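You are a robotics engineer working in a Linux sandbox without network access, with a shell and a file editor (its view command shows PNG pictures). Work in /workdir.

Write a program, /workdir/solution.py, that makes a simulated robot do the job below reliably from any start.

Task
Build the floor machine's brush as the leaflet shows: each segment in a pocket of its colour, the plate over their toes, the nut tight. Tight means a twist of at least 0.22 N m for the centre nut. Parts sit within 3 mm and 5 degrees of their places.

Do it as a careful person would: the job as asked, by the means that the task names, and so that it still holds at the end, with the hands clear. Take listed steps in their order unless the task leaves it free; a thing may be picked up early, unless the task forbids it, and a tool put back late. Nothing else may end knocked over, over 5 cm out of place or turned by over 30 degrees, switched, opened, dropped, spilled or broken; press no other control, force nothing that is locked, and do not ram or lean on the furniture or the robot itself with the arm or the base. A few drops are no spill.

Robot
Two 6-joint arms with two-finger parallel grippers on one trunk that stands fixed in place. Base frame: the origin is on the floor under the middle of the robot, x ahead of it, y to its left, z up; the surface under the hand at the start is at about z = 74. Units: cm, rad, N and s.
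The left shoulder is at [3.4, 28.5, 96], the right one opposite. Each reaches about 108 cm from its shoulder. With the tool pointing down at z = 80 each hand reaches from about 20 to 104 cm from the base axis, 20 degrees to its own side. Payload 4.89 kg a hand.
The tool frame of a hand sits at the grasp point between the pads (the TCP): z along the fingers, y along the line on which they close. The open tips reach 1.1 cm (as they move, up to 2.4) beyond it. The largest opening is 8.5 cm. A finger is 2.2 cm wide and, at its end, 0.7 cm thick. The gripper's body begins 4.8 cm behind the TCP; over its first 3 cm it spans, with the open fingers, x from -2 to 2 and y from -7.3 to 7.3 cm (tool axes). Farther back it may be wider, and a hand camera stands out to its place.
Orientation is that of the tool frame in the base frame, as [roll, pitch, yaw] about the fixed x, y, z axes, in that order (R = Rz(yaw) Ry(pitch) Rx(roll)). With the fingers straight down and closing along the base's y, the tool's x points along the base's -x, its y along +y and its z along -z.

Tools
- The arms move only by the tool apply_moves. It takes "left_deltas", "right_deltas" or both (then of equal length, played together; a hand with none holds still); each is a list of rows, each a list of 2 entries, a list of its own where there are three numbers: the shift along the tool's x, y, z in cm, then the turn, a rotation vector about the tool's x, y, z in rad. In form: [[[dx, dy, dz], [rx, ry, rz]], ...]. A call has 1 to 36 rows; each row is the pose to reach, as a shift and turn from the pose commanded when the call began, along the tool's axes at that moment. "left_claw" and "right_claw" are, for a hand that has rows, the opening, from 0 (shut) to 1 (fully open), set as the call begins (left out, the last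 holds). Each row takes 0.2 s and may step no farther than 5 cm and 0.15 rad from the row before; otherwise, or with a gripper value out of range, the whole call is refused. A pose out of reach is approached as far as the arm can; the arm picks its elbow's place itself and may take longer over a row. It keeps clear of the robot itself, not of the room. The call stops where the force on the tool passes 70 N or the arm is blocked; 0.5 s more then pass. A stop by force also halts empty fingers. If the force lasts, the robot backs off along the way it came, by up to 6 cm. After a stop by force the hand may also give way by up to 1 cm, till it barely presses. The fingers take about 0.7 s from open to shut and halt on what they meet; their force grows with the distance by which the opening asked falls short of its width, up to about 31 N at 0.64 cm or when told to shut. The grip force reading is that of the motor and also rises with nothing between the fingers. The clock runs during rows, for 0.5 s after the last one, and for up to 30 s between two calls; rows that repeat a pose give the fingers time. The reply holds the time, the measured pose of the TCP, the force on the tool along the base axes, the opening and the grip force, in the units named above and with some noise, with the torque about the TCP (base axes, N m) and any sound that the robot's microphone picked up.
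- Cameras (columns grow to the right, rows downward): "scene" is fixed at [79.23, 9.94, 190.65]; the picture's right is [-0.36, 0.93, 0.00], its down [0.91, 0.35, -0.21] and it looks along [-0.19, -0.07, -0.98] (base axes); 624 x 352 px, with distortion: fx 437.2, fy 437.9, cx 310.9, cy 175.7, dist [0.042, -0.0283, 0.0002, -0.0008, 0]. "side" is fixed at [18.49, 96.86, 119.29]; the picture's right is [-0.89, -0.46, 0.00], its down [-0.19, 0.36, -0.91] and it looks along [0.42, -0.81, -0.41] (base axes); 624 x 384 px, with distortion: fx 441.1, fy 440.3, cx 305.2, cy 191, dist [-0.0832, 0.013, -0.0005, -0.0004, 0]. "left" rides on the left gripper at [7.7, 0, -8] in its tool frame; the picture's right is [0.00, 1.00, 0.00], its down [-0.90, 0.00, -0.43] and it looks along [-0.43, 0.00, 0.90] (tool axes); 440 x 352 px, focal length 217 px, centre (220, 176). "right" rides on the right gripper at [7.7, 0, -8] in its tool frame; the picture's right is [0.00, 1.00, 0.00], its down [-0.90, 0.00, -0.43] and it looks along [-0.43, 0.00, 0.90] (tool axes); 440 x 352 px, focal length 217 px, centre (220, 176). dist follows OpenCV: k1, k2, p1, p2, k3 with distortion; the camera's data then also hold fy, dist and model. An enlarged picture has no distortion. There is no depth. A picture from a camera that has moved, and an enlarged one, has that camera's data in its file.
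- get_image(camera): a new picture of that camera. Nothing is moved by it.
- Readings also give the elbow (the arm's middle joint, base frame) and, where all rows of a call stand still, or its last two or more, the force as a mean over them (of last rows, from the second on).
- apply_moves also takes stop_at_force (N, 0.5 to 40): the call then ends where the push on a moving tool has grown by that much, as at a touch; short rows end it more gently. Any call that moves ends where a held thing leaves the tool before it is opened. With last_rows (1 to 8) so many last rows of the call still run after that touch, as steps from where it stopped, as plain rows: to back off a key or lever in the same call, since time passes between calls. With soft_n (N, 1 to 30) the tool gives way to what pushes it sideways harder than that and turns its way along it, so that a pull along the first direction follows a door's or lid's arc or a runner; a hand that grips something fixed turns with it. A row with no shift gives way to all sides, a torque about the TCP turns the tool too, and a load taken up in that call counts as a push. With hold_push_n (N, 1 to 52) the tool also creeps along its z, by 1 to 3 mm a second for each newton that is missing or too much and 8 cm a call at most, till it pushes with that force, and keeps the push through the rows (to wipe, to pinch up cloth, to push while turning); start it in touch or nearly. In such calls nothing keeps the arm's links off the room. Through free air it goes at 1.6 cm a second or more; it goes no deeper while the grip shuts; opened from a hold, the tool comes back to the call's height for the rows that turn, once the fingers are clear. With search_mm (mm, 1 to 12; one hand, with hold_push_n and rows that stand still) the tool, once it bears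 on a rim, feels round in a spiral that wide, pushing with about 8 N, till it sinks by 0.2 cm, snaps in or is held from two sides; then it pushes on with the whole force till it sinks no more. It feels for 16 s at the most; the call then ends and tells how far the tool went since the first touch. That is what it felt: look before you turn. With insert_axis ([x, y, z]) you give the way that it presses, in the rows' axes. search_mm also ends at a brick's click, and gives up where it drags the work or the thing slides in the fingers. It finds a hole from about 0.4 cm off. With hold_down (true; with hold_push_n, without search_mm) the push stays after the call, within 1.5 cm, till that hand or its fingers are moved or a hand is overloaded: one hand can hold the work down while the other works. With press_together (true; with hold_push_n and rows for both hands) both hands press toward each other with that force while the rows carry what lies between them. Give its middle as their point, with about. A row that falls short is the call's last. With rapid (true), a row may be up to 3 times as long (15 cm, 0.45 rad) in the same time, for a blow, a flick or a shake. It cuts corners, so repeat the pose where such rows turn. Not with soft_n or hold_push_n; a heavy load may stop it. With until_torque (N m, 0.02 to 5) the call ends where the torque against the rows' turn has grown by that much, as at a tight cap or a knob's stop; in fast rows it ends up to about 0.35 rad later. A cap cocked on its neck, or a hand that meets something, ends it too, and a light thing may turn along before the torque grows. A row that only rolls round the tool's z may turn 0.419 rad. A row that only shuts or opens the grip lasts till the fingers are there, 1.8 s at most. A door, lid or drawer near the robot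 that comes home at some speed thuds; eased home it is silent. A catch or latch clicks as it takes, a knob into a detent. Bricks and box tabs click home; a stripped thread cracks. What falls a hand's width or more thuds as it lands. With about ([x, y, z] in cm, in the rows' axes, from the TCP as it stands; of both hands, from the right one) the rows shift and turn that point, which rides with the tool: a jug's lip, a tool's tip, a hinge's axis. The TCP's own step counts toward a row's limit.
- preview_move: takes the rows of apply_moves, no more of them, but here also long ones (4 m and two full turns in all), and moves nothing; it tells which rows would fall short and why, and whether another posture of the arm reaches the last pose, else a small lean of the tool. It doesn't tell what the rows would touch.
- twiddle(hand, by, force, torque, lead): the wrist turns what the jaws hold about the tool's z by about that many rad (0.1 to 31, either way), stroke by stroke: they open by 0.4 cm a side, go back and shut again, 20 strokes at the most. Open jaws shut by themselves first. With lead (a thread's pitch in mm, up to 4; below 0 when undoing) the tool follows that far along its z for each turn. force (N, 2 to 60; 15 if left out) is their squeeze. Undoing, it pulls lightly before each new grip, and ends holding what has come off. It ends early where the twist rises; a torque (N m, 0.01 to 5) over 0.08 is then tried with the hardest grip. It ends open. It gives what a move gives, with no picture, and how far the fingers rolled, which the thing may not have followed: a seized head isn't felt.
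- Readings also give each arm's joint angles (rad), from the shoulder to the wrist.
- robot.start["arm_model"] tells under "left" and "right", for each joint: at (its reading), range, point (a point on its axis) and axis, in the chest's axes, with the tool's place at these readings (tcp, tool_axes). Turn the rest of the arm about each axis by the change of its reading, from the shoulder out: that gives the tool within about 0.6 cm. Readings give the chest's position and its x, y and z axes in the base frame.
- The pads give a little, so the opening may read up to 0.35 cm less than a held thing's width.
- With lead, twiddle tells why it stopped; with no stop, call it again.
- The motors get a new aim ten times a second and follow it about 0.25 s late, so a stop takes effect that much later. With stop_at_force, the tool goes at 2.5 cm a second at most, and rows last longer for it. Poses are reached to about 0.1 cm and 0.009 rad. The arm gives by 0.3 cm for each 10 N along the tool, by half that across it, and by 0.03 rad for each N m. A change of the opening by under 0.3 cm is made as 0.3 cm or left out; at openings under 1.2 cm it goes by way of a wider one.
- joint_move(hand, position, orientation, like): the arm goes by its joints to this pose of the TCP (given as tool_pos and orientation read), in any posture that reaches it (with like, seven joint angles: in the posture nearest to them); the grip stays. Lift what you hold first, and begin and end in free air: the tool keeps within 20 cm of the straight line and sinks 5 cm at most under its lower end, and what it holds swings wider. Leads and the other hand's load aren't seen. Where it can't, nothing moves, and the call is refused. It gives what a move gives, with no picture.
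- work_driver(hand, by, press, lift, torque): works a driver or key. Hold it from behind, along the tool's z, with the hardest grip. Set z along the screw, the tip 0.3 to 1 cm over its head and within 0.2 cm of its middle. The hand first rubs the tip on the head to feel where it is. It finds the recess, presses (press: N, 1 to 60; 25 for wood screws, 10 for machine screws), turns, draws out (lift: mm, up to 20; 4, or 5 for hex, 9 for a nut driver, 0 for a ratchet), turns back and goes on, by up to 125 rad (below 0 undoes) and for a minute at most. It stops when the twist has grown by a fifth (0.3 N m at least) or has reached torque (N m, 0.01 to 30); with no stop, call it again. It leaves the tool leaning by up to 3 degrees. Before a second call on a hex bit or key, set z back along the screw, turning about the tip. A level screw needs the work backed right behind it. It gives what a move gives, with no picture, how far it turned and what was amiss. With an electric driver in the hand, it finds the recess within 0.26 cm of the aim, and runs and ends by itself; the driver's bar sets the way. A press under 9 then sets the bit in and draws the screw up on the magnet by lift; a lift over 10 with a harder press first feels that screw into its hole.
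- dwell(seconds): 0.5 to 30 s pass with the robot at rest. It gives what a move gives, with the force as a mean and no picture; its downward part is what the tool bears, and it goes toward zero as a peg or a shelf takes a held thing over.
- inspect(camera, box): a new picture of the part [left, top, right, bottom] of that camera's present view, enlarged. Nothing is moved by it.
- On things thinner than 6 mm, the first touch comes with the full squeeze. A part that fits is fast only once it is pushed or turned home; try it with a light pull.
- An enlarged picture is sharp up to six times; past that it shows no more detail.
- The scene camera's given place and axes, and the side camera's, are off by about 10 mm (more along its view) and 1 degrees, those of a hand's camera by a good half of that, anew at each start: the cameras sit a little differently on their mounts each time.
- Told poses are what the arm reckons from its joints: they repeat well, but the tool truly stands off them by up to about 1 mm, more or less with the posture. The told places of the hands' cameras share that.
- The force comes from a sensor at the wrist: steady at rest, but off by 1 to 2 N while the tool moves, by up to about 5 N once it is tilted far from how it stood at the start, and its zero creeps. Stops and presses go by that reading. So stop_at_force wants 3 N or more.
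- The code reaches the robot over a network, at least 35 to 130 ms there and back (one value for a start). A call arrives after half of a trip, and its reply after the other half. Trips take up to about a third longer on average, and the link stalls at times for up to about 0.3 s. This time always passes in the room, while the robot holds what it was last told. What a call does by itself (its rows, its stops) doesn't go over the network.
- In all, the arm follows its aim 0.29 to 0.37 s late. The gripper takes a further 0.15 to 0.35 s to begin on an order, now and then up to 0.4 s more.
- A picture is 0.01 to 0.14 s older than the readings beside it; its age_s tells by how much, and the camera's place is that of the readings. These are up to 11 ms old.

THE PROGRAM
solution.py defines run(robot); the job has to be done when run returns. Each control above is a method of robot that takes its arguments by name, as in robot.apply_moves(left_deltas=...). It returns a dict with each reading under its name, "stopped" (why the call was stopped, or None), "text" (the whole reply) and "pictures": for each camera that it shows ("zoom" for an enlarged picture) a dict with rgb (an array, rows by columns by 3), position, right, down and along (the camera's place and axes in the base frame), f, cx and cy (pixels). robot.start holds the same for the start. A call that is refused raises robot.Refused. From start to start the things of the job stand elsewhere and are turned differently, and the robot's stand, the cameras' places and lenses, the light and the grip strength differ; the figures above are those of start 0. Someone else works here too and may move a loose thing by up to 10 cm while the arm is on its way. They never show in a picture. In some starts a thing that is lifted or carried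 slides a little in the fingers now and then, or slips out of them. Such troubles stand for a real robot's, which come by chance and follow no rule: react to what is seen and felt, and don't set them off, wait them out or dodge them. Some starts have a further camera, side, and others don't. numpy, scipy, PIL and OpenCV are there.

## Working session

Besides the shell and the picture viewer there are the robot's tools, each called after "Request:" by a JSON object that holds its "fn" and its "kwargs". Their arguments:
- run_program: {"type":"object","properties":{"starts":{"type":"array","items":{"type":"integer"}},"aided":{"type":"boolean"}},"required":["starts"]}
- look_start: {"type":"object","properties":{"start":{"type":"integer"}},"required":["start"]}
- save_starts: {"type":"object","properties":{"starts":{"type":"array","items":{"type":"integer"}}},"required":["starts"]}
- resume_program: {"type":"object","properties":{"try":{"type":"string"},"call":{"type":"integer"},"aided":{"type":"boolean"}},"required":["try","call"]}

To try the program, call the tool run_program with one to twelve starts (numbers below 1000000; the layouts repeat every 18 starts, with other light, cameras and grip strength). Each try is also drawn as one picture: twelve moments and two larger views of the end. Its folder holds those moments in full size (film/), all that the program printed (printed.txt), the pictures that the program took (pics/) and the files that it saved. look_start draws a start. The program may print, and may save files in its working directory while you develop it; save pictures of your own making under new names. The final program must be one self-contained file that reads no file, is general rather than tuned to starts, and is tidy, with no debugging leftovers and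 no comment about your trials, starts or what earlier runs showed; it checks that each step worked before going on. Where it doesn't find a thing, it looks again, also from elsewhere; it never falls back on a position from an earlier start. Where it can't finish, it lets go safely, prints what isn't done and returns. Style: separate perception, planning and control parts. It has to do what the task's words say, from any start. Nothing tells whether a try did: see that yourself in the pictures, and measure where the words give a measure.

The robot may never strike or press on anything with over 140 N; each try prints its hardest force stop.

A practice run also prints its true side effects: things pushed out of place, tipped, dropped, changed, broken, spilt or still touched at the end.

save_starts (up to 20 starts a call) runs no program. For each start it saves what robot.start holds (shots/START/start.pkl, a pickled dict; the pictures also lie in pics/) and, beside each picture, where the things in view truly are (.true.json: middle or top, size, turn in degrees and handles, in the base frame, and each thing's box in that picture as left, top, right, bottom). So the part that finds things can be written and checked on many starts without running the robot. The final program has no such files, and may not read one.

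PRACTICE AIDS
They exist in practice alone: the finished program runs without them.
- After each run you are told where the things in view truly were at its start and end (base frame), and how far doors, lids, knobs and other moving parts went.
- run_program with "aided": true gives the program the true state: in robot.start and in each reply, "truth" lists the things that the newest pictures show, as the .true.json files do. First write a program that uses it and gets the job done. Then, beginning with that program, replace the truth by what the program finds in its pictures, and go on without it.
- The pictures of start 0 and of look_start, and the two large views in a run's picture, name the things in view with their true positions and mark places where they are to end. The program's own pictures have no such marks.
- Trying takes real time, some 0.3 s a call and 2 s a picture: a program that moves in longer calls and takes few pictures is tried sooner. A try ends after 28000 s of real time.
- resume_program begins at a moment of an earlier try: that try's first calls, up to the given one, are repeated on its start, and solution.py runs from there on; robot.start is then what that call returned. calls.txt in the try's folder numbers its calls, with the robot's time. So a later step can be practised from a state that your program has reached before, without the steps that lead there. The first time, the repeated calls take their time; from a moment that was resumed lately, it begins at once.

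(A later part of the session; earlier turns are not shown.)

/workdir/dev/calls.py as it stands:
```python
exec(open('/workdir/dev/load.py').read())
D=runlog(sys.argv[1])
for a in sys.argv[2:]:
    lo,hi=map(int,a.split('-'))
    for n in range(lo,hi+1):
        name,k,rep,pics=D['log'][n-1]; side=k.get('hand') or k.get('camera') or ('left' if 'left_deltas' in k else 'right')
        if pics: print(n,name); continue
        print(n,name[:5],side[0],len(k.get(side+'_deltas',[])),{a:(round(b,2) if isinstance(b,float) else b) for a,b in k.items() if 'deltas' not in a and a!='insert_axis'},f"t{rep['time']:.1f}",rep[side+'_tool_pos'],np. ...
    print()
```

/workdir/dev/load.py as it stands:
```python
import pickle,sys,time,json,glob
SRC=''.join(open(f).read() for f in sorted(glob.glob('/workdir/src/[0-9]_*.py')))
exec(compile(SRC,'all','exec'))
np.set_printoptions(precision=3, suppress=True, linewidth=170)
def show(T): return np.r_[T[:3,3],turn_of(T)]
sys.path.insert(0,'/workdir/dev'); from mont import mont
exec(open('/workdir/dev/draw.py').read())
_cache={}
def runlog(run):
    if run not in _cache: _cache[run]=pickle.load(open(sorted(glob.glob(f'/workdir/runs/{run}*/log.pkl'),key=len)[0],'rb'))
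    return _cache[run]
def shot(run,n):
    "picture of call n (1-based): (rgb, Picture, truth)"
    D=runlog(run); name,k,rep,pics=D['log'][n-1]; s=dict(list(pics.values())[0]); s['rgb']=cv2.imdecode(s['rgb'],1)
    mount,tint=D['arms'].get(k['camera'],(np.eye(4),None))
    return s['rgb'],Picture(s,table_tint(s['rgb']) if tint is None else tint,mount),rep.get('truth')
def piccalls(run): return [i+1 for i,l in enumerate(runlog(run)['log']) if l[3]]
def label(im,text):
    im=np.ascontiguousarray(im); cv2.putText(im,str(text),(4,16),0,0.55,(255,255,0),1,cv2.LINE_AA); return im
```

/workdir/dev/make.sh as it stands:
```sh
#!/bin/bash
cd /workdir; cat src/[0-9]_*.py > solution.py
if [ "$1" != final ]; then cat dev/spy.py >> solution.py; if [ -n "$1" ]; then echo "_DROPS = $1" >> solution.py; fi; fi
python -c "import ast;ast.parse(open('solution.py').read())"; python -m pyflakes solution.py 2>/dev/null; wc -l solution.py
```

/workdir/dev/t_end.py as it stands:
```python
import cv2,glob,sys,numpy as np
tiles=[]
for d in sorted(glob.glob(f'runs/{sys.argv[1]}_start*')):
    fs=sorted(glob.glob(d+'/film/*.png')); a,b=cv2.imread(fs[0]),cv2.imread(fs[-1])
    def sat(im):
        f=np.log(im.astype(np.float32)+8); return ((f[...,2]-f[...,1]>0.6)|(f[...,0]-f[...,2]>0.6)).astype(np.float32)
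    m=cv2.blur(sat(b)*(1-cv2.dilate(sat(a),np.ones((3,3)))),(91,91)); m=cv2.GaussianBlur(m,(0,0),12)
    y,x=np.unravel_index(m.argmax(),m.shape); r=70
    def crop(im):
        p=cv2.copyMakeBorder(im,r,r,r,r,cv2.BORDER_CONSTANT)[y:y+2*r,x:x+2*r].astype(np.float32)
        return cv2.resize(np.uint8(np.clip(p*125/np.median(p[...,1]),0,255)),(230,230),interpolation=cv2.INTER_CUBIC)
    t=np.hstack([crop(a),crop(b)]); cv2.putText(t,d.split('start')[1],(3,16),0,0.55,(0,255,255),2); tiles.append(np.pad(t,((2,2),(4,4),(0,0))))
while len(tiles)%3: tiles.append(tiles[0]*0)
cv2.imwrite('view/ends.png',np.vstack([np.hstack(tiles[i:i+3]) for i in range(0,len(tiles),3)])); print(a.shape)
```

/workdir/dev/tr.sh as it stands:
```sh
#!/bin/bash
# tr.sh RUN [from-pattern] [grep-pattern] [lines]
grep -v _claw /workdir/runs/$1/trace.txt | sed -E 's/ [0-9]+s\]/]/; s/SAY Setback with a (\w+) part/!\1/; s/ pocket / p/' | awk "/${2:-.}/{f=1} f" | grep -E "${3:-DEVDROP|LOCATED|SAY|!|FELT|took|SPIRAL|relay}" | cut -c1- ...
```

```bash
cd /workdir && for s in 58 59 60 61 62; do echo "== $s"; W=95 dev/tr.sh 024_start$s TOPPLED 'DRAG|!|took False|relay' 16; done; grep -h "TOPPLE failed" runs/024_*/trace.txt
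```

```text
== 58
[120] PICK red (80.25,44.55,76.39,y33,t179) left p0 relay w 7.4 lean 53 38 side 218.1
[144] PICK blue (80.22,-33.83,76.46,y170,t178) right pNone relay w 7.4 lean 50 38 side 216.0
[167] PICK red (80.59,41.87,75.36,y168,t90) left p0 relay w 7.4 lean 45 45 up 116.0
[190] PICK blue (80.58,-33.01,75.39,y170,t90) right pNone relay w 7.4 lean 45 45 up 116.4
[374] PICK nut (100.43,-21.21,74.74,y0,t0) right pNone relay w 3.7 lean 14 14 up 108.9
== 59
[120] PICK red (74.55,41.54,76.46,y21,t177) left p0 relay w 7.4 lean 50 38 side 215.5
[143] PICK blue (73.61,-36.43,76.46,y132,t180) right pNone relay w 7.4 lean 52 38 side 216.4
[167] PICK red (73.57,41.71,75.46,y22,t91) left p0 relay w 7.4 lean 46 45 up 116.2
[190] PICK blue (74.67,-35.99,75.44,y177,t90) right pNone relay w 7.4 lean 45 45 up 116.4
[252] !red: it slipped out of the fingers
[271] !red: it has slid in the fingers
[320] !blue: it has slid in the fingers
== 60
[119] PICK red (43.83,-28.77,75.45,y23,t90) right p0 relay w 7.4 lean 45 45 up 116.4
[142] PICK blue (52.56,15.40,76.47,y-132,t178) left pNone relay w 7.4 lean 51 38 side 217.1
[164] PICK blue (56.37,12.53,75.38,y-132,t91) left pNone relay w 7.4 lean 46 45 up 117.5
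== 61
[100] PICK red (68.35,18.52,75.45,y-139,t90) left p0 relay w 7.4 lean 45 45 up 117.1
[124] PICK blue (68.13,-47.40,76.52,y0,t179) right pNone relay w 7.4 lean 52 38 side 216.3
[146] PICK blue (67.41,-48.03,75.52,y1,t88) right pNone relay w 7.4 lean 43 45 up 115.7
[261] !blue: it has slid in the fingers
[292] !blue: it slipped out of the fingers
[304] PICK blue (67.31,-50.66,75.51,y-46,t91) right p1 relay w 7.4 lean 46 45 up 116.4
[337] !blue: it slipped out of the fingers
[349] PICK blue (74.97,-40.52,75.45,y-98,t93) right p1 relay w 7.4 lean 3 0 side 206.1
[373] PICK blue (70.75,-38.44,75.46,y-53,t93) right p1 relay w 7.4 lean 48 45 up 116.5
[405] !blue: it has slid in the fingers
[420] !blue: it slipped out of the fingers
[440] !blue: it has slid in the fingers
== 62
[120] PICK red (46.16,30.53,76.37,y-88,t178) left p0 relay w 7.4 lean 54 38 side 217.1
[143] PICK blue (58.37,-29.76,76.51,y79,t179) right pNone relay w 7.4 lean 53 38 side 217.0
[166] PICK red (46.89,30.61,75.26,y-89,t92) left p0 relay w 7.4 lean 47 45 up 116.8
[189] PICK blue (58.90,-30.52,75.45,y80,t93) right pNone relay w 7.4 lean 48 45 up 117.2
[213] !red: it is not where it was
[63 135s] TOPPLE failed the fingers missed it
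```

```bash
cd /workdir && grep -v "set_fingers" runs/024_start61/trace.txt | awk -F'[][ ]' '$2>=50 && $2<=76' | cut -c1-170 | head -24; python dev/calls.py 024_start61 56-63 2>/dev/null | cut -c1-170
```

```text
[56 113s] LOCATED ('red', '(68.35,18.52,75.45,y-139,t90)', 1.19, ([68.3, 18.5, 75.4], -139.0, 93))
[56 113s] seen [('blue', '(77.58,20.60,74.02,123.5)', 1.64, ([77.5, 20.7, 76.5], 123.0, 0)), ('blue', '(74.94,11.07,74.02,-155.7)', 1.53, ([74.8, 11.3, 76.5], -157.0, 0))
[61 130s] took True 7.37
[63 133s] spot (65.43,-47.49,75.50,65.6)
[66 146s]    apply_moves {'stop_at_force': 4} [69.25, -48.66, 76.2] w 7.37 stopped in row 14 (right hand): force 
[68 150s] SCAN blue [ 68. -48.] True
[71 154s] disc True (75.66,-8.82,75.42,-0.6) ([75.5, -9.0, 76.5], -90.0, 0)
[71 154s] seen [('blue', '(89.07,-53.10,74.02,-92.9)', 1.69, ([89.0, -53.1, 76.5], -93.0, 0)), ('blue', '(66.84,-48.32,74.02,65.8)', 1.41, ([67.8, -48.6, 75.4], 66.0, 93)
[71 154s] SURVEY blue [ 68. -48.  76.]
56 get_image
57 apply l 18 {} t119.2 [35.96, 52.56, 108.04] [-3.14, -0.0, 3.14] w 8.51 F [0.0, -0.2, -0.5] M [0.03, 0.01, 0.02] 0.1 
58 apply r 12 {'right_claw': 1.0} t122.2 [63.76, -44.82, 83.71] [-3.14, 0.78, 2.72] w 8.51 F [0.6, 2.7, -1.3] M [-0.31, -0.08, -0.21] 0.0 
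59 apply r 3 {} t123.5 [65.16, -45.38, 82.17] [-3.14, 0.78, 2.72] w 8.51 F [-0.1, 2.5, -1.5] M [-0.31, -0.17, -0.17] 0.0 
60 apply r 17 {'stop_at_force': 6} t127.7 [68.91, -47.13, 78.0] [3.14, 0.79, 2.7] w 8.51 F [0.1, 1.7, -0.9] M [-0.21, -0.1, -0.11] 0.0 
61 apply r 5 {'right_claw': 0.0} t129.9 [68.94, -47.19, 78.03] [3.13, 0.79, 2.7] w 7.37 F [0.4, 2.0, -1.2] M [-0.25, -0.11, -0.12] 31.4 
62 apply r 6 {} t131.8 [68.99, -47.09, 85.93] [-3.14, 0.78, 2.72] w 7.37 F [0.0, 1.8, -2.4] M [-0.24, -0.19, -0.12] 31.0 
63 apply r 4 {} t133.2 [69.0, -47.08, 88.52] [-3.14, 0.78, 2.72] w 7.37 F [0.1, 2.0, -2.7] M [-0.27, -0.2, -0.14] 30.4 
```

```bash
cd /workdir && f=$(grep -l "TOPPLE failed" runs/024_*/trace.txt); echo $f; awk -F'[][ ]' '$2>=55 && $2<=122' $f | grep -E "LOCATED|took|TOPPLE|spot" | cut -c1-150; r=$(basename $(dirname $f)); python dev/calls.py $r 58-63 | cut -c1-150
```

```text
runs/024_start60/trace.txt
[57 118s] LOCATED ('red', '(46.44,-33.14,75.43,y24,t91)', 1.19, ([46.3, -33.2, 75.4], 24.0, 93))
[61 130s] took False 0.0
[63 135s] TOPPLE failed the fingers missed it
[68 152s] took True 7.36
[70 156s] spot (55.41,14.55,75.46,-153.8)
[85 195s] LOCATED ('blue', '(56.64,12.20,75.41,y-153,t92)', 1.16, ([56.5, 12.2, 75.4], -154.0, 93))
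[96 225s] LOCATED ('red', '(43.83,-28.77,75.45,y23,t90)', 1.18, ([43.7, -28.8, 75.4], 23.0, 93))
[101 244s] took True 7.76
[103 247s] spot (53.54,15.27,78.88,-153.4)
[118 286s] LOCATED ('blue', '(52.56,15.40,76.47,y-132,t178)', 1.17, ([52.4, 15.4, 76.5], -132.0, 180))
[118 286s] TOPPLED
58 apply r 6 {'right_claw': 1.0} t121.6 [48.41, -36.31, 83.33] [3.14, 0.51, -1.16] w 8.48 F [0.8, -0.6, 0.7] M [-0.02, 0.12, 0.01] 0.1 
59 apply r 3 {} t123.0 [47.99, -35.49, 81.67] [3.14, 0.5, -1.15] w 8.48 F [1.1, -0.8, 0.9] M [-0.01, 0.13, 0.01] 0.0 
60 apply r 18 {'stop_at_force': 6} t127.4 [46.84, -32.86, 76.39] [3.13, 0.5, -1.16] w 8.48 F [0.8, -0.9, 0.8] M [0.0, 0.11, -0.01] 0.0 
61 apply r 5 {'right_claw': 0.0} t130.1 [46.83, -32.91, 76.63] [3.13, 0.5, -1.16] w 0.0 F [-0.3, -1.6, 7.7] M [-0.01, 0.11, -0.01] 28.6 
62 apply r 5 {'right_claw': 1.0} t133.1 [46.81, -32.92, 76.61] [3.13, 0.5, -1.16] w 8.53 F [0.7, -0.6, 0.5] M [-0.02, 0.09, -0.01] 0.1 
63 apply r 6 {} t135.0 [48.35, -36.22, 83.19] [3.14, 0.5, -1.15] w 8.53 F [0.7, -0.2, 0.1] M [-0.04, 0.13, 0.0] 0.0 
```

```bash
cd /workdir && dev/make.sh final && awk 'length>120{print FILENAME": "FNR": "length}' solution.py; grep -n -i -E "_say|truth|open\(|pickle|debug|trial|start [0-9]|earlier" solution.py; grep -n "#" solution.py | grep -v "=====" | cut -c1-120; cp solution.py dev/solution_final.py; md5sum solution.py
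```

```text
1994 solution.py
72:# The things' shapes
74:# Disc: origin in the middle of its upper face, x through a red pocket.
75:# Segment: origin under its middle, x from toe to heel. Plate and nut: origin under the hole.
76:# Leaflet: origin in the middle of its lower edge, x toward its stand.
218:# Perception
370:# ---- Fitting a thing's outline to the edges in pictures ----
470:# ---- Finding things ----
605:# ---- Finding a part that may lie anyhow ----
766:# ---- Measuring closely ----
802:# Planning
1353:# Control
1479:# The job
1551:    # ---- Moving about ----
1595:    # ---- Finding out where things are ----
1769:    # ---- Taking parts up and setting them down ----
1861:    # ---- Fitting parts ----
dd4ca701bad436cf8bffb0d245a3b375  solution.py
```

Request:
{"fn": "run_program", "kwargs": {"starts": [8000,8001,8002,8003,8004,8005,8006,8007,8008,8009,8010,8011], "aided": false}}

```text
start 8000: the program ran to its end; ended at 1104 s after 380 calls; force stops 1, the hardest at 70 N; side effects: none; picture: runs/025_start8000/film.png
truly, at the start (base frame, cm): brush disc middle [59.3, 8.3, 76.5], turned -83.0 degrees; brush segment middle [48.2, 28.8, 76.5], turned -16.0 degrees; brush segment middle [50.2, 42.5, 76.5], turned -155.0 degrees; brush segment middle [45.0, -18.8, 76.5], turned -8.0 degrees; brush segment middle [48.2, 51.8, 76.5], turned -33.0 degrees; brush segment middle [70.5, -13.3, 76.5], turned 139.0 degrees; brush segment middle [68.4, -42.4, 76.5], turned 57.0 degrees; brush segment middle [61.0, 56.8, 76.5], turned 22.0 degrees; brush segment middle [62.5, -29.6, 76.5], turned 98.0 degrees; clamp plate middle [74.5, 39.9, 74.8], turned 90.0 degrees; centre nut middle [84.2, -22.7, 74.8], turned -91.0 degrees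; brush leaflet middle [87.3, 11.5, 87.3], turned -88.0 degrees
truly, at the end (base frame, cm): brush disc middle [59.9, 8.5, 76.5], turned -84.0 degrees; brush segment middle [68.3, 9.4, 78.0], turned 6.0 degrees; brush segment middle [53.3, 13.9, 78.0], turned 141.0 degrees; brush segment middle [60.8, 0.1, 78.0], turned -84.0 degrees; brush segment middle [54.5, 1.9, 78.0], turned -129.0 degrees; brush segment middle [51.5, 7.6, 78.0], turned -174.0 degrees; brush segment middle [65.2, 15.1, 78.0], turned 51.0 degrees; brush segment middle [59.0, 16.9, 78.0], turned 96.0 degrees; brush segment middle [66.4, 3.2, 78.0], turned -39.0 degrees; clamp plate middle [59.8, 8.6, 77.0], turned 90.0 degrees; centre nut middle [59.9, 8.5, 78.6], turned -138.0 degrees
Setback with a red part: it has slid in the fingers
Setback with a red part: it would not go into its pocket
Setback with a red part: it slipped out of the fingers
Setback with a blue part: it slipped out of the fingers
Setback with a blue part: it has slid in the fingers
Setback with a blue part: it has slid in the fingers
Setback with a blue part: it would not go into its pocket
The brush is built.

start 8001: the program ran to its end; ended at 793 s after 258 calls; force stops 0; side effects: none; picture: runs/025_start8001/film.png
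truly, at the start (base frame, cm): brush disc middle [50.9, -7.0, 76.5], turned 0.0 degrees; brush segment middle [71.6, 7.2, 76.5], turned 1.0 degrees; brush segment middle [75.5, 33.7, 76.5], turned -90.0 degrees; brush segment middle [64.5, -37.0, 76.5], turned -66.0 degrees; brush segment middle [55.6, 17.9, 76.5], turned 149.0 degrees; brush segment middle [71.1, -17.1, 76.5], turned 169.0 degrees; brush segment middle [57.2, -46.1, 76.5], turned -7.0 degrees; brush segment middle [67.5, 41.3, 76.5], turned 15.0 degrees; brush segment middle [84.1, -32.0, 76.5], turned 21.0 degrees; clamp plate middle [71.9, 20.1, 74.8], turned -2.0 degrees; centre nut middle [50.3, -31.3, 74.8], turned 35.0 degrees; brush leaflet middle [88.4, -4.0, 87.3], turned -90.0 degrees
truly, at the end (base frame, cm): brush disc middle [52.0, -7.4, 76.5], turned 1.0 degrees; brush segment middle [51.8, 1.1, 78.0], turned 91.0 degrees; brush segment middle [58.1, -13.2, 78.0], turned -44.0 degrees; brush segment middle [52.2, -15.8, 78.0], turned -89.0 degrees; brush segment middle [46.2, -13.5, 78.0], turned -134.0 degrees; brush segment middle [43.5, -7.5, 78.0], turned -179.0 degrees; brush segment middle [57.8, -1.2, 78.0], turned 46.0 degrees; brush segment middle [60.4, -7.2, 78.0], turned 1.0 degrees; brush segment middle [45.9, -1.5, 78.0], turned 136.0 degrees; clamp plate middle [52.0, -7.3, 77.0], turned -2.0 degrees; centre nut middle [52.0, -7.4, 78.6], turned -37.0 degrees
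Setback with a red part: it would not go into its pocket
The brush is built.

start 8002: the program ran to its end; ended at 651 s after 217 calls; force stops 0; side effects: none; picture: runs/025_start8002/film.png
truly, at the start (base frame, cm): brush disc middle [70.9, 7.0, 76.5], turned 82.0 degrees; brush segment middle [75.6, 43.3, 76.5], turned 100.0 degrees; brush segment middle [53.0, 38.5, 76.5], turned -68.0 degrees; brush segment middle [89.8, -38.1, 76.5], turned -89.0 degrees; brush segment middle [77.5, 32.3, 76.5], turned 80.0 degrees; brush segment middle [66.2, -36.1, 76.5], turned -158.0 degrees; brush segment middle [76.3, -20.7, 76.5], turned -61.0 degrees; brush segment middle [69.3, 44.7, 76.5], turned 91.0 degrees; brush segment middle [99.0, -24.9, 76.5], turned -109.0 degrees; clamp plate middle [96.8, 40.2, 74.8], turned 116.0 degrees; centre nut middle [88.5, -13.5, 74.8], turned 61.0 degrees
truly, at the end (base frame, cm): brush disc middle [71.0, 7.0, 76.5], turned 82.0 degrees; brush segment middle [69.9, -1.4, 78.0], turned -98.0 degrees; brush segment middle [65.8, 13.8, 78.0], turned 127.0 degrees; brush segment middle [79.4, 5.9, 78.0], turned -8.0 degrees; brush segment middle [77.8, 12.2, 78.0], turned 38.0 degrees; brush segment middle [72.1, 15.4, 78.0], turned 82.0 degrees; brush segment middle [64.3, 1.8, 78.0], turned -143.0 degrees; brush segment middle [62.6, 8.1, 78.0], turned 172.0 degrees; brush segment middle [76.1, 0.2, 78.0], turned -53.0 degrees; clamp plate middle [71.0, 7.0, 77.0], turned 117.0 degrees; centre nut middle [71.0, 7.0, 78.6], turned 6.0 degrees
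The brush is built.

start 8003: the program ran to its end; ended at 719 s after 236 calls; force stops 0; side effects: none; picture: runs/025_start8003/film.png
truly, at the start (base frame, cm): brush disc middle [64.7, -22.5, 76.5], turned -92.0 degrees; brush segment middle [66.8, 0.1, 76.5], turned 135.0 degrees; brush segment middle [62.8, 20.9, 76.5], turned 64.0 degrees; brush segment middle [63.8, -60.3, 76.5], turned 40.0 degrees; brush segment middle [71.3, 40.7, 76.5], turned 19.0 degrees; brush segment middle [78.0, -44.8, 76.5], turned -43.0 degrees; brush segment middle [66.3, -51.9, 76.5], turned -8.0 degrees; brush segment middle [70.1, 26.7, 76.5], turned -94.0 degrees; brush segment middle [66.2, -42.9, 76.5], turned -25.0 degrees; clamp plate middle [80.7, 19.7, 74.8], turned 147.0 degrees; centre nut middle [51.1, -48.4, 74.8], turned 172.0 degrees
truly, at the end (base frame, cm): brush disc middle [64.8, -22.6, 76.5], turned -94.0 degrees; brush segment middle [73.3, -23.2, 78.0], turned -4.0 degrees; brush segment middle [59.3, -16.2, 78.0], turned 131.0 degrees; brush segment middle [65.5, -14.1, 78.0], turned 86.0 degrees; brush segment middle [58.5, -28.1, 77.9], turned -139.0 degrees; brush segment middle [64.3, -31.0, 77.9], turned -94.0 degrees; brush segment middle [70.4, -28.9, 78.0], turned -49.0 degrees; brush segment middle [56.4, -22.0, 77.9], turned 176.0 degrees; brush segment middle [71.3, -17.0, 78.0], turned 41.0 degrees; clamp plate middle [64.8, -22.6, 77.0], turned 148.0 degrees; centre nut middle [64.8, -22.6, 78.6], turned 73.0 degrees
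Setback with a blue part: it is not where it was
The brush is built.

start 8004: the program ran to its end; ended at 1334 s after 493 calls; force stops 0; side effects: none; picture: runs/025_start8004/film.png
truly, at the start (base frame, cm): brush disc middle [61.0, 2.9, 76.5], turned -118.0 degrees; brush segment middle [65.8, 28.2, 76.5], turned 18.0 degrees; brush segment middle [66.2, 38.6, 76.5], turned 141.0 degrees; brush segment middle [43.0, -29.9, 76.5], turned -127.0 degrees; brush segment middle [49.1, 32.8, 76.5], turned -83.0 degrees; brush segment middle [78.1, -27.8, 76.5], turned 164.0 degrees; brush segment middle [56.6, -33.7, 76.5], turned -119.0 degrees; brush segment middle [73.0, 47.6, 76.5], turned 179.0 degrees; brush segment middle [66.3, -42.5, 76.5], turned 120.0 degrees; clamp plate middle [81.7, 36.3, 74.8], turned 133.0 degrees; centre nut middle [88.4, -25.3, 74.8], turned 27.0 degrees; brush leaflet middle [91.4, 4.6, 87.3], turned -91.0 degrees
truly, at the end (base frame, cm): brush disc middle [60.9, 2.8, 76.5], turned -118.0 degrees; brush segment middle [56.8, -4.7, 78.0], turned -118.0 degrees; brush segment middle [52.7, 0.3, 78.0], turned -163.0 degrees; brush segment middle [53.3, 6.7, 78.0], turned 152.0 degrees; brush segment middle [63.3, -5.4, 78.0], turned -73.0 degrees; brush segment middle [68.3, -1.2, 78.0], turned -28.0 degrees; brush segment middle [69.0, 5.3, 78.0], turned 17.0 degrees; brush segment middle [64.8, 10.3, 78.0], turned 62.0 degrees; brush segment middle [58.4, 10.9, 78.0], turned 107.0 degrees; clamp plate middle [60.9, 2.7, 77.0], turned 126.0 degrees; centre nut middle [60.9, 2.8, 78.6], turned -18.0 degrees
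truly, parts that move: light switch rocker turns from -7 (shut) to 7 (open) degrees: 7 at the start, 7 to 7 on the way, 7 at the end
Setback with a red part: the fingers missed it
Setback with a red part: the fingers missed it
Setback with a red part: it has slid in the fingers
Setback with a red part: it has slid in the fingers
Setback with a red part: it has slid in the fingers
Setback with a red part: it slipped out of the fingers
Setback with a blue part: it has slid in the fingers
Setback with a blue part: it slipped out of the fingers
Setback with a blue part: the fingers missed it
Setback with a plate part: it slipped out of the fingers
Setback with a nut part: it has slid in the fingers
Setback with a nut part: it slipped out of the fingers
The brush is built.

start 8005: the program ran to its end; ended at 669 s after 222 calls; force stops 0; side effects: none; picture: runs/025_start8005/film.png
truly, at the start (base frame, cm): brush disc middle [63.2, -1.6, 76.5], turned -177.0 degrees; brush segment middle [71.0, 23.3, 76.5], turned 169.0 degrees; brush segment middle [69.6, 50.6, 76.5], turned -56.0 degrees; brush segment middle [57.8, -43.1, 76.5], turned -89.0 degrees; brush segment middle [47.7, 21.2, 76.5], turned -92.0 degrees; brush segment middle [68.0, -24.3, 76.5], turned 115.0 degrees; brush segment middle [94.3, -35.7, 76.5], turned -69.0 degrees; brush segment middle [82.9, 42.6, 76.5], turned -15.0 degrees; brush segment middle [84.5, -34.5, 76.5], turned 132.0 degrees; clamp plate middle [83.5, 26.0, 74.8], turned -90.0 degrees; centre nut middle [88.2, -24.7, 74.8], turned 50.0 degrees
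truly, at the end (base frame, cm): brush disc middle [63.1, -1.7, 76.5], turned -177.0 degrees; brush segment middle [62.6, 6.8, 78.0], turned 93.0 degrees; brush segment middle [68.8, 4.7, 78.0], turned 48.0 degrees; brush segment middle [54.6, -2.2, 78.0], turned -177.0 degrees; brush segment middle [56.8, 4.0, 78.0], turned 138.0 degrees; brush segment middle [63.5, -10.2, 78.0], turned -87.0 degrees; brush segment middle [69.4, -7.3, 78.0], turned -42.0 degrees; brush segment middle [71.6, -1.2, 78.0], turned 3.0 degrees; brush segment middle [57.4, -8.0, 78.0], turned -132.0 degrees; clamp plate middle [63.1, -1.7, 77.0], turned -89.0 degrees; centre nut middle [63.1, -1.7, 78.6], turned -2.0 degrees
The brush is built.

start 8006: the program ran to its end; ended at 658 s after 223 calls; force stops 0; side effects: none; picture: runs/025_start8006/film.png
truly, at the start (base frame, cm): brush disc middle [61.5, 3.7, 76.5], turned 84.0 degrees; brush segment middle [68.9, 22.9, 76.5], turned -4.0 degrees; brush segment middle [87.7, 39.1, 76.5], turned -132.0 degrees; brush segment middle [64.8, -19.9, 76.5], turned -96.0 degrees; brush segment middle [58.3, 31.4, 76.5], turned 0.0 degrees; brush segment middle [46.8, -32.1, 76.5], turned 62.0 degrees; brush segment middle [74.9, -39.4, 76.5], turned 104.0 degrees; brush segment middle [68.1, 47.4, 76.5], turned 77.0 degrees; brush segment middle [79.0, -23.6, 76.5], turned 38.0 degrees; clamp plate middle [83.5, 26.0, 74.8], turned -90.0 degrees; centre nut middle [82.3, -39.8, 74.8], turned -110.0 degrees
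truly, at the end (base frame, cm): brush disc middle [61.3, 3.6, 76.5], turned 84.0 degrees; brush segment middle [69.8, 2.8, 78.0], turned -5.0 degrees; brush segment middle [55.9, 10.2, 78.0], turned 129.0 degrees; brush segment middle [52.8, 4.4, 78.0], turned 174.0 degrees; brush segment middle [66.7, -3.0, 78.0], turned -51.0 degrees; brush segment middle [60.5, -4.8, 78.0], turned -96.0 degrees; brush segment middle [67.9, 9.0, 78.0], turned 40.0 degrees; brush segment middle [62.1, 12.1, 78.0], turned 84.0 degrees; brush segment middle [54.8, -1.8, 78.0], turned -141.0 degrees; clamp plate middle [61.3, 3.6, 77.0], turned -89.0 degrees; centre nut middle [61.3, 3.6, 78.6], turned 164.0 degrees
The brush is built.

start 8007: the program ran to its end; ended at 684 s after 224 calls; force stops 0; side effects: none; picture: runs/025_start8007/film.png
truly, at the start (base frame, cm): brush disc middle [47.7, -2.3, 76.5], turned -3.0 degrees; brush segment middle [71.5, 36.9, 76.5], turned 9.0 degrees; brush segment middle [50.2, 37.6, 76.5], turned -171.0 degrees; brush segment middle [58.7, -31.9, 76.5], turned 6.0 degrees; brush segment middle [50.3, 21.5, 76.5], turned -140.0 degrees; brush segment middle [48.1, -29.0, 76.5], turned 124.0 degrees; brush segment middle [69.6, -44.0, 76.5], turned 37.0 degrees; brush segment middle [61.1, 44.9, 76.5], turned -8.0 degrees; brush segment middle [84.1, -28.8, 76.5], turned 45.0 degrees; clamp plate middle [71.9, 24.6, 74.8], turned -89.0 degrees; centre nut middle [71.5, -13.6, 74.8], turned -142.0 degrees; brush leaflet middle [88.4, 1.0, 87.3], turned -90.0 degrees
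truly, at the end (base frame, cm): brush disc middle [47.8, -2.3, 76.5], turned -2.0 degrees; brush segment middle [47.5, -10.7, 78.0], turned -93.0 degrees; brush segment middle [41.5, -8.1, 78.0], turned -137.0 degrees; brush segment middle [39.3, -1.9, 78.0], turned 178.0 degrees; brush segment middle [54.0, 3.5, 78.0], turned 43.0 degrees; brush segment middle [56.3, -2.6, 78.0], turned -3.0 degrees; brush segment middle [42.0, 4.0, 78.0], turned 132.0 degrees; brush segment middle [48.1, 6.2, 78.0], turned 88.0 degrees; brush segment middle [53.6, -8.5, 78.0], turned -47.0 degrees; clamp plate middle [47.8, -2.3, 77.0], turned -86.0 degrees; centre nut middle [47.8, -2.3, 78.6], turned 160.0 degrees
The brush is built.

start 8008: the program ran to its end; ended at 868 s after 300 calls; force stops 0; side effects: none; picture: runs/025_start8008/film.png
truly, at the start (base frame, cm): brush disc middle [61.7, -12.2, 76.5], turned -67.0 degrees; brush segment middle [79.3, 41.9, 76.5], turned 179.0 degrees; brush segment middle [56.1, 46.8, 76.5], turned -170.0 degrees; brush segment middle [71.2, -35.6, 76.5], turned -177.0 degrees; brush segment middle [74.8, 34.2, 76.5], turned 163.0 degrees; brush segment middle [80.3, -49.0, 76.5], turned 28.0 degrees; brush segment middle [68.1, -59.1, 76.5], turned -138.0 degrees; brush segment middle [73.8, 20.8, 76.5], turned -165.0 degrees; brush segment middle [83.1, -38.3, 76.5], turned 34.0 degrees; clamp plate middle [90.2, 28.9, 74.8], turned -103.0 degrees; centre nut middle [57.3, -44.6, 74.8], turned 163.0 degrees; brush leaflet middle [95.9, -6.6, 87.3], turned -95.0 degrees
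truly, at the end (base frame, cm): brush disc middle [61.4, -12.2, 76.5], turned -66.0 degrees; brush segment middle [69.3, -8.8, 78.0], turned 24.0 degrees; brush segment middle [53.5, -9.1, 78.0], turned 158.0 degrees; brush segment middle [53.6, -15.7, 78.0], turned -157.0 degrees; brush segment middle [58.4, -20.2, 78.0], turned -111.0 degrees; brush segment middle [64.9, -20.0, 78.0], turned -66.0 degrees; brush segment middle [69.4, -15.3, 78.0], turned -21.0 degrees; brush segment middle [58.0, -4.4, 78.0], turned 114.0 degrees; brush segment middle [64.6, -4.3, 78.0], turned 69.0 degrees; clamp plate middle [61.4, -12.3, 77.0], turned -81.0 degrees; centre nut middle [61.4, -12.2, 78.6], turned 135.0 degrees
truly, parts that move: light switch rocker turns from -7 (shut) to 7 (open) degrees: 7 at the start, 7 to 7 on the way, 7 at the end
Setback with a red part: it has slid in the fingers
Setback with a red part: it has slid in the fingers
Setback with a red part: it has slid in the fingers
Setback with a blue part: it has slid in the fingers
Setback with a blue part: it slipped out of the fingers
The brush is built.

start 8009: the program ran to its end; ended at 1156 s after 426 calls; force stops 0; side effects: none; picture: runs/025_start8009/film.png
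truly, at the start (base frame, cm): brush disc middle [57.9, -2.5, 76.5], turned 94.0 degrees; brush segment middle [70.7, 40.9, 76.5], turned -176.0 degrees; brush segment middle [82.5, 42.1, 76.5], turned -99.0 degrees; brush segment middle [59.6, -25.8, 76.5], turned 74.0 degrees; brush segment middle [80.4, 10.0, 76.5], turned 126.0 degrees; brush segment middle [81.3, -44.1, 76.5], turned -125.0 degrees; brush segment middle [73.4, -44.6, 76.5], turned 77.0 degrees; brush segment middle [54.6, 27.9, 76.5], turned 139.0 degrees; brush segment middle [65.0, -41.1, 76.5], turned -40.0 degrees; clamp plate middle [82.5, 23.4, 74.8], turned -89.0 degrees; centre nut middle [79.5, -17.5, 74.8], turned -21.0 degrees; brush leaflet middle [97.4, -8.2, 87.3], turned -93.0 degrees
truly, at the end (base frame, cm): brush disc middle [58.1, -2.6, 76.5], turned 94.0 degrees; brush segment middle [66.6, -2.0, 78.0], turned 4.0 degrees; brush segment middle [51.7, 3.1, 78.0], turned 139.0 degrees; brush segment middle [58.7, -11.0, 78.0], turned -86.0 degrees; brush segment middle [64.6, -8.2, 78.0], turned -41.0 degrees; brush segment middle [49.7, -3.1, 78.0], turned -176.0 degrees; brush segment middle [63.8, 3.8, 78.0], turned 49.0 degrees; brush segment middle [57.6, 5.9, 78.0], turned 94.0 degrees; brush segment middle [52.5, -8.9, 78.0], turned -131.0 degrees; clamp plate middle [58.1, -2.6, 77.0], turned -43.0 degrees; centre nut middle [58.1, -2.6, 78.6], turned -46.0 degrees
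truly, parts that move: light switch rocker turns from -7 (shut) to 7 (open) degrees: 7 at the start, 7 to 7 on the way, 7 at the end
Setback with a red part: it slipped out of the fingers
Setback with a red part: it has slid in the fingers
Setback with a red part: it slipped out of the fingers
Setback with a red part: it slipped out of the fingers
Setback with a red part: it has slid in the fingers
Setback with a blue part: it has slid in the fingers
Setback with a blue part: it slipped out of the fingers
Setback with a plate part: it slipped out of the fingers
The brush is built.

start 8010: the program ran to its end; ended at 653 s after 218 calls; force stops 0; side effects: none; picture: runs/025_start8010/film.png
truly, at the start (base frame, cm): brush disc middle [54.9, 7.7, 76.5], turned 3.0 degrees; brush segment middle [75.4, 47.9, 76.5], turned -81.0 degrees; brush segment middle [70.4, 38.9, 76.5], turned 3.0 degrees; brush segment middle [48.3, -31.0, 76.5], turned 60.0 degrees; brush segment middle [73.7, 29.5, 76.5], turned -105.0 degrees; brush segment middle [50.8, -11.4, 76.5], turned -169.0 degrees; brush segment middle [67.8, -43.0, 76.5], turned 119.0 degrees; brush segment middle [56.6, 30.9, 76.5], turned -31.0 degrees; brush segment middle [76.7, -30.8, 76.5], turned -113.0 degrees; clamp plate middle [58.8, 53.2, 74.8], turned 55.0 degrees; centre nut middle [66.2, -16.7, 74.8], turned -38.0 degrees; brush leaflet middle [86.1, -2.6, 87.3], turned -86.0 degrees
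truly, at the end (base frame, cm): brush disc middle [54.9, 7.7, 76.5], turned 3.0 degrees; brush segment middle [55.4, -0.8, 78.0], turned -87.0 degrees; brush segment middle [49.3, 1.3, 78.0], turned -132.0 degrees; brush segment middle [54.5, 16.2, 78.0], turned 93.0 degrees; brush segment middle [61.3, 2.0, 78.0], turned -42.0 degrees; brush segment middle [63.4, 8.2, 78.0], turned 3.0 degrees; brush segment middle [60.6, 14.0, 78.0], turned 48.0 degrees; brush segment middle [46.4, 7.1, 78.0], turned -177.0 degrees; brush segment middle [48.6, 13.3, 78.0], turned 138.0 degrees; clamp plate middle [54.9, 7.6, 77.0], turned 78.0 degrees; centre nut middle [54.9, 7.7, 78.6], turned -61.0 degrees
truly, parts that move: light switch rocker turns from -7 (shut) to 7 (open) degrees: 7 at the start, 7 to 7 on the way, 7 at the end
The brush is built.

start 8011: the program ran to its end; ended at 660 s after 221 calls; force stops 0; side effects: none; picture: runs/025_start8011/film.png
truly, at the start (base frame, cm): brush disc middle [61.9, -3.7, 76.5], turned 1.0 degrees; brush segment middle [47.2, 18.9, 76.5], turned 76.0 degrees; brush segment middle [89.8, 35.8, 76.5], turned 170.0 degrees; brush segment middle [53.5, -30.5, 76.5], turned -142.0 degrees; brush segment middle [74.1, 21.1, 76.5], turned 180.0 degrees; brush segment middle [68.6, -22.8, 76.5], turned 1.0 degrees; brush segment middle [67.0, -53.3, 76.5], turned 176.0 degrees; brush segment middle [64.3, 28.5, 76.5], turned 96.0 degrees; brush segment middle [71.8, -42.2, 76.5], turned 13.0 degrees; clamp plate middle [88.1, 19.0, 74.8], turned 19.0 degrees; centre nut middle [67.0, -31.3, 74.8], turned 94.0 degrees; brush leaflet middle [91.9, -10.6, 87.3], turned -84.0 degrees
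truly, at the end (base frame, cm): brush disc middle [61.9, -3.8, 76.5], turned 1.0 degrees; brush segment middle [62.1, -12.3, 78.0], turned -89.0 degrees; brush segment middle [56.0, -9.9, 78.0], turned -134.0 degrees; brush segment middle [53.4, -3.9, 78.0], turned -179.0 degrees; brush segment middle [67.8, 2.4, 78.0], turned 46.0 degrees; brush segment middle [70.4, -3.6, 78.0], turned 1.0 degrees; brush segment middle [68.0, -9.7, 78.0], turned -44.0 degrees; brush segment middle [61.7, 4.7, 78.0], turned 91.0 degrees; brush segment middle [55.8, 2.1, 78.0], turned 136.0 degrees; clamp plate middle [61.9, -3.8, 77.0], turned 19.0 degrees; centre nut middle [61.9, -3.8, 78.6], turned 2.0 degrees
The brush is built.
```

```bash
cd /workdir && md5sum solution.py dev/solution_final.py && python dev/t_end.py 025 && ls view/ends.png && ls runs/025_start8000 && cat runs/025_start8000/printed.txt
```

```text
dd4ca701bad436cf8bffb0d245a3b375  solution.py
dd4ca701bad436cf8bffb0d245a3b375  dev/solution_final.py
(400, 640, 3)
view/ends.png
calls.txt
film
film.png
pics
printed.txt
solution.py
Setback with a red part: it has slid in the fingers
Setback with a red part: it would not go into its pocket
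Setback with a red part: it slipped out of the fingers
Setback with a blue part: it slipped out of the fingers
Setback with a blue part: it has slid in the fingers
Setback with a blue part: it has slid in the fingers
Setback with a blue part: it would not go into its pocket
The brush is built.
```

```bash
cd /workdir && wc -l runs/025_start8000/calls.txt && head -20 runs/025_start8000/calls.txt | cut -c1-250 && grep -n -i "force\b\|70" runs/025_start8000/calls.txt | cut -c1-200 | head -30
```

```text
380 runs/025_start8000/calls.txt
1 2.0 s apply_moves
2 2.1 s get_image
3 3.9 s apply_moves
4 3.9 s get_image
5 5.7 s apply_moves
6 5.8 s get_image
7 7.5 s apply_moves
8 7.6 s get_image
9 11.0 s apply_moves
10 14.6 s apply_moves
11 14.7 s get_image
12 17.9 s apply_moves
13 18.0 s get_image
14 20.8 s apply_moves
15 20.9 s get_image
16 22.9 s apply_moves
17 23.0 s get_image
18 25.9 s apply_moves
19 25.9 s get_image
20 29.0 s apply_moves
70:70 139.9 s apply_moves
170:170 394.7 s get_image
270:270 624.8 s inspect
287:287 670.2 s apply_moves
296:296 706.5 s apply_moves
297:297 708.1 s apply_moves
370:370 1066.4 s apply_moves
```

View /workdir/view/ends.png

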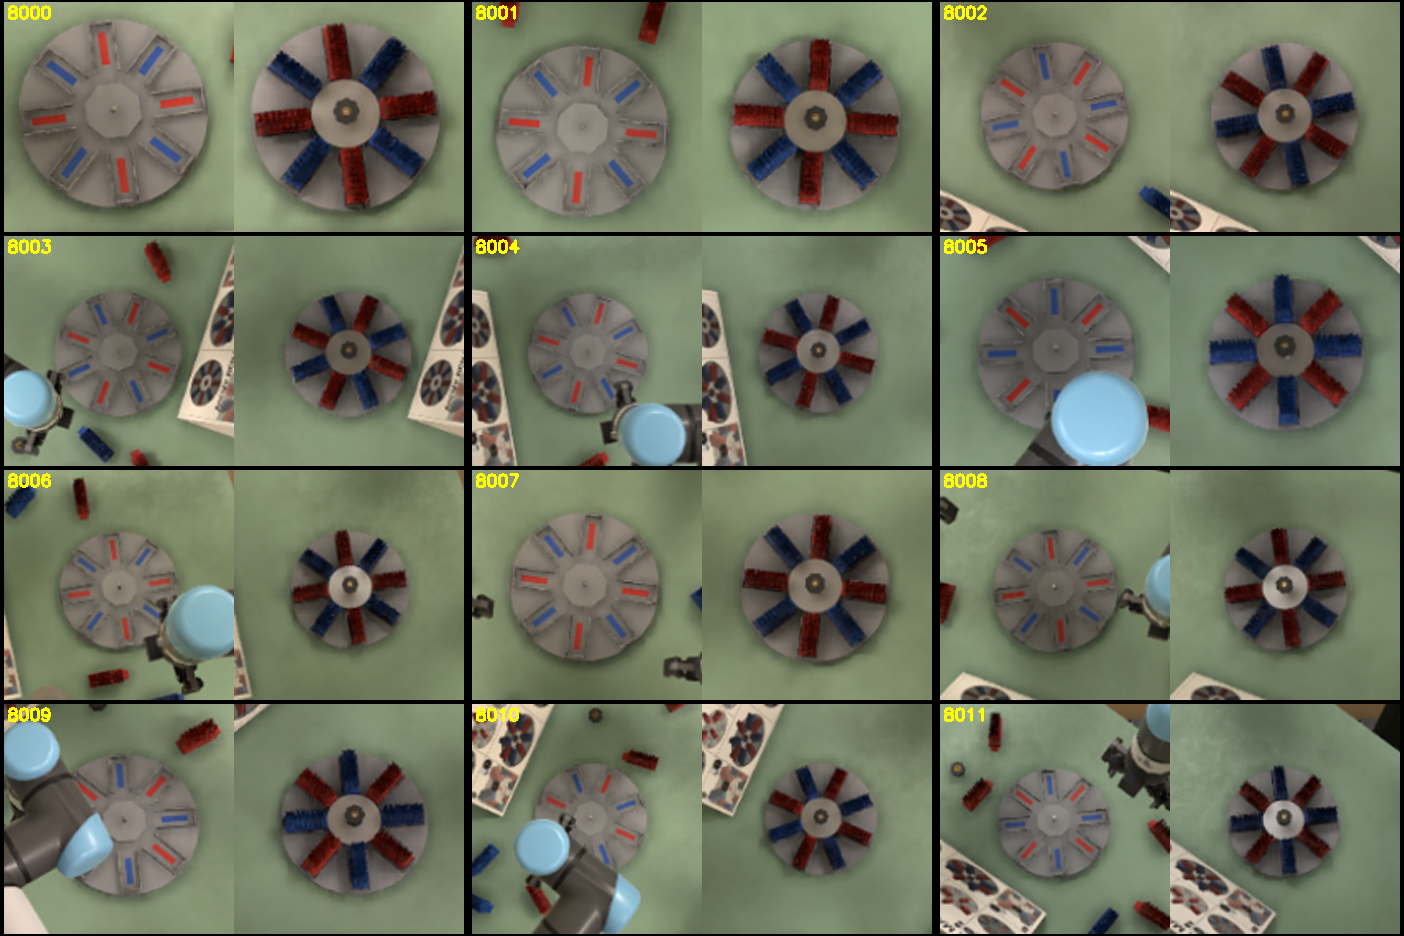

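View /workdir/runs/025_start8000/film.png

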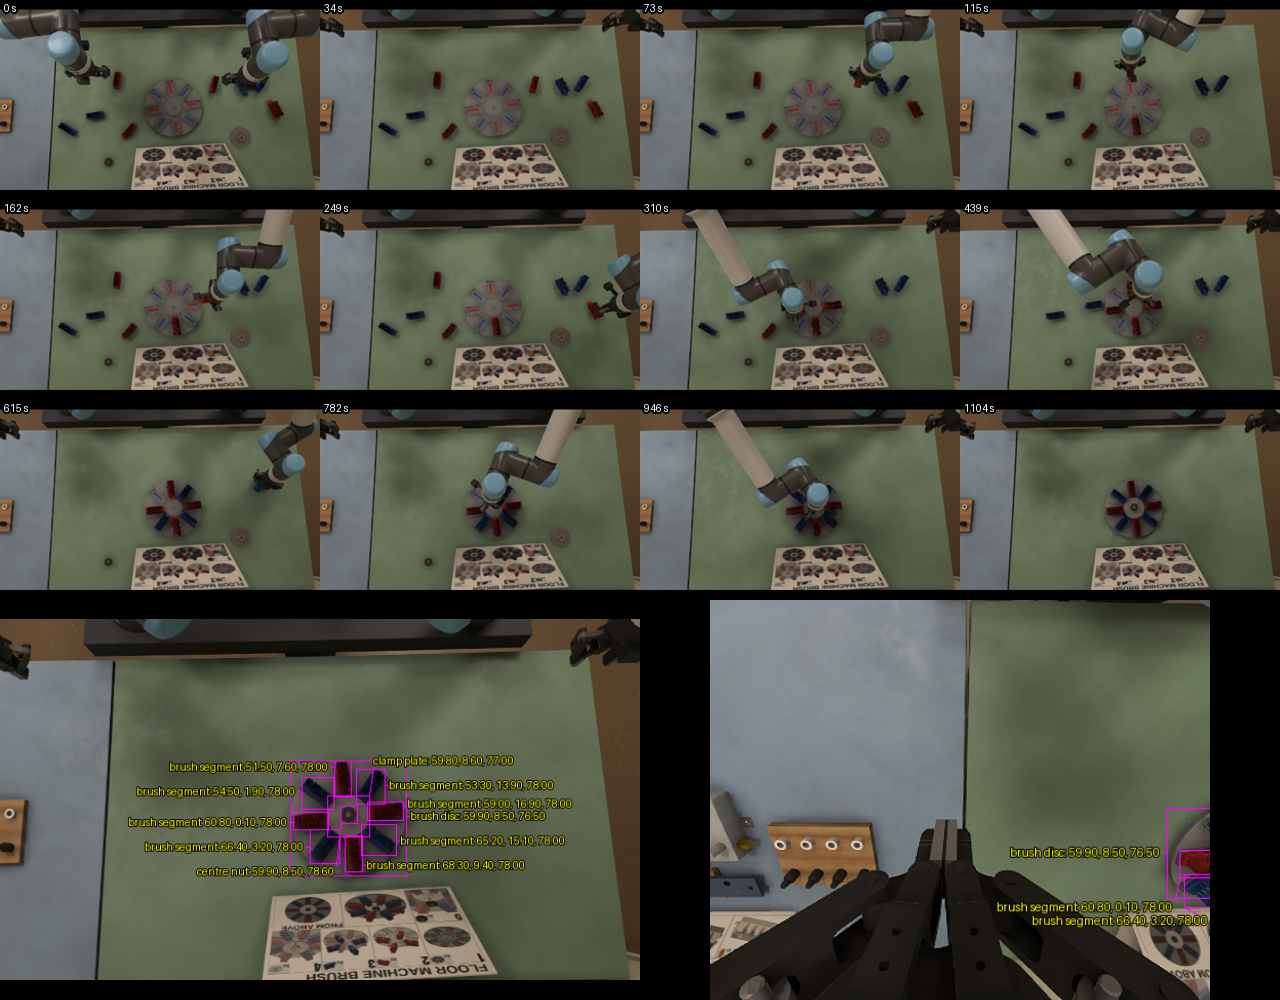

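```bash
cd /workdir && cat dev/make.sh && dev/make.sh && md5sum solution.py && cat dev/tr.sh && cat dev/calls.py
```

```text
#!/bin/bash
cd /workdir; cat src/[0-9]_*.py > solution.py
if [ "$1" != final ]; then cat dev/spy.py >> solution.py; if [ -n "$1" ]; then echo "_DROPS = $1" >> solution.py; fi; fi
python -c "import ast;ast.parse(open('solution.py').read())"; python -m pyflakes solution.py 2>/dev/null; wc -l solution.py
2097 solution.py
ffde49d524adade5b1c4672fc949b2c4  solution.py
#!/bin/bash
# tr.sh RUN [from-pattern] [grep-pattern] [lines]
grep -v _claw /workdir/runs/$1/trace.txt | sed -E 's/ [0-9]+s\]/]/; s/SAY Setback with a (\w+) part/!\1/; s/ pocket / p/' | awk "/${2:-.}/{f=1} f" | grep -E "${3:-DEVDROP|LOCATED|SAY|!|FELT|took|SPIRAL|relay}" | cut -c1-${W:-125} | head -${4:-60}
exec(open('/workdir/dev/load.py').read())
D=runlog(sys.argv[1])
for a in sys.argv[2:]:
    lo,hi=map(int,a.split('-'))
    for n in range(lo,hi+1):
        name,k,rep,pics=D['log'][n-1]; side=k.get('hand') or k.get('camera') or ('left' if 'left_deltas' in k else 'right')
        if pics: print(n,name); continue
        print(n,name[:5],side[0],len(k.get(side+'_deltas',[])),{a:(round(b,2) if isinstance(b,float) else b) for a,b in k.items() if 'deltas' not in a and a!='insert_axis'},f"t{rep['time']:.1f}",rep[side+'_tool_pos'],np.round(rep[side+'_orientation'],2).tolist(),'w',rep[side+'_width'],'F',rep[side+'_wrist_force'],'M',rep[side+'_moment'],rep[side+'_finger_force'],(rep['stopped'] or '')[:50])
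    print()
```

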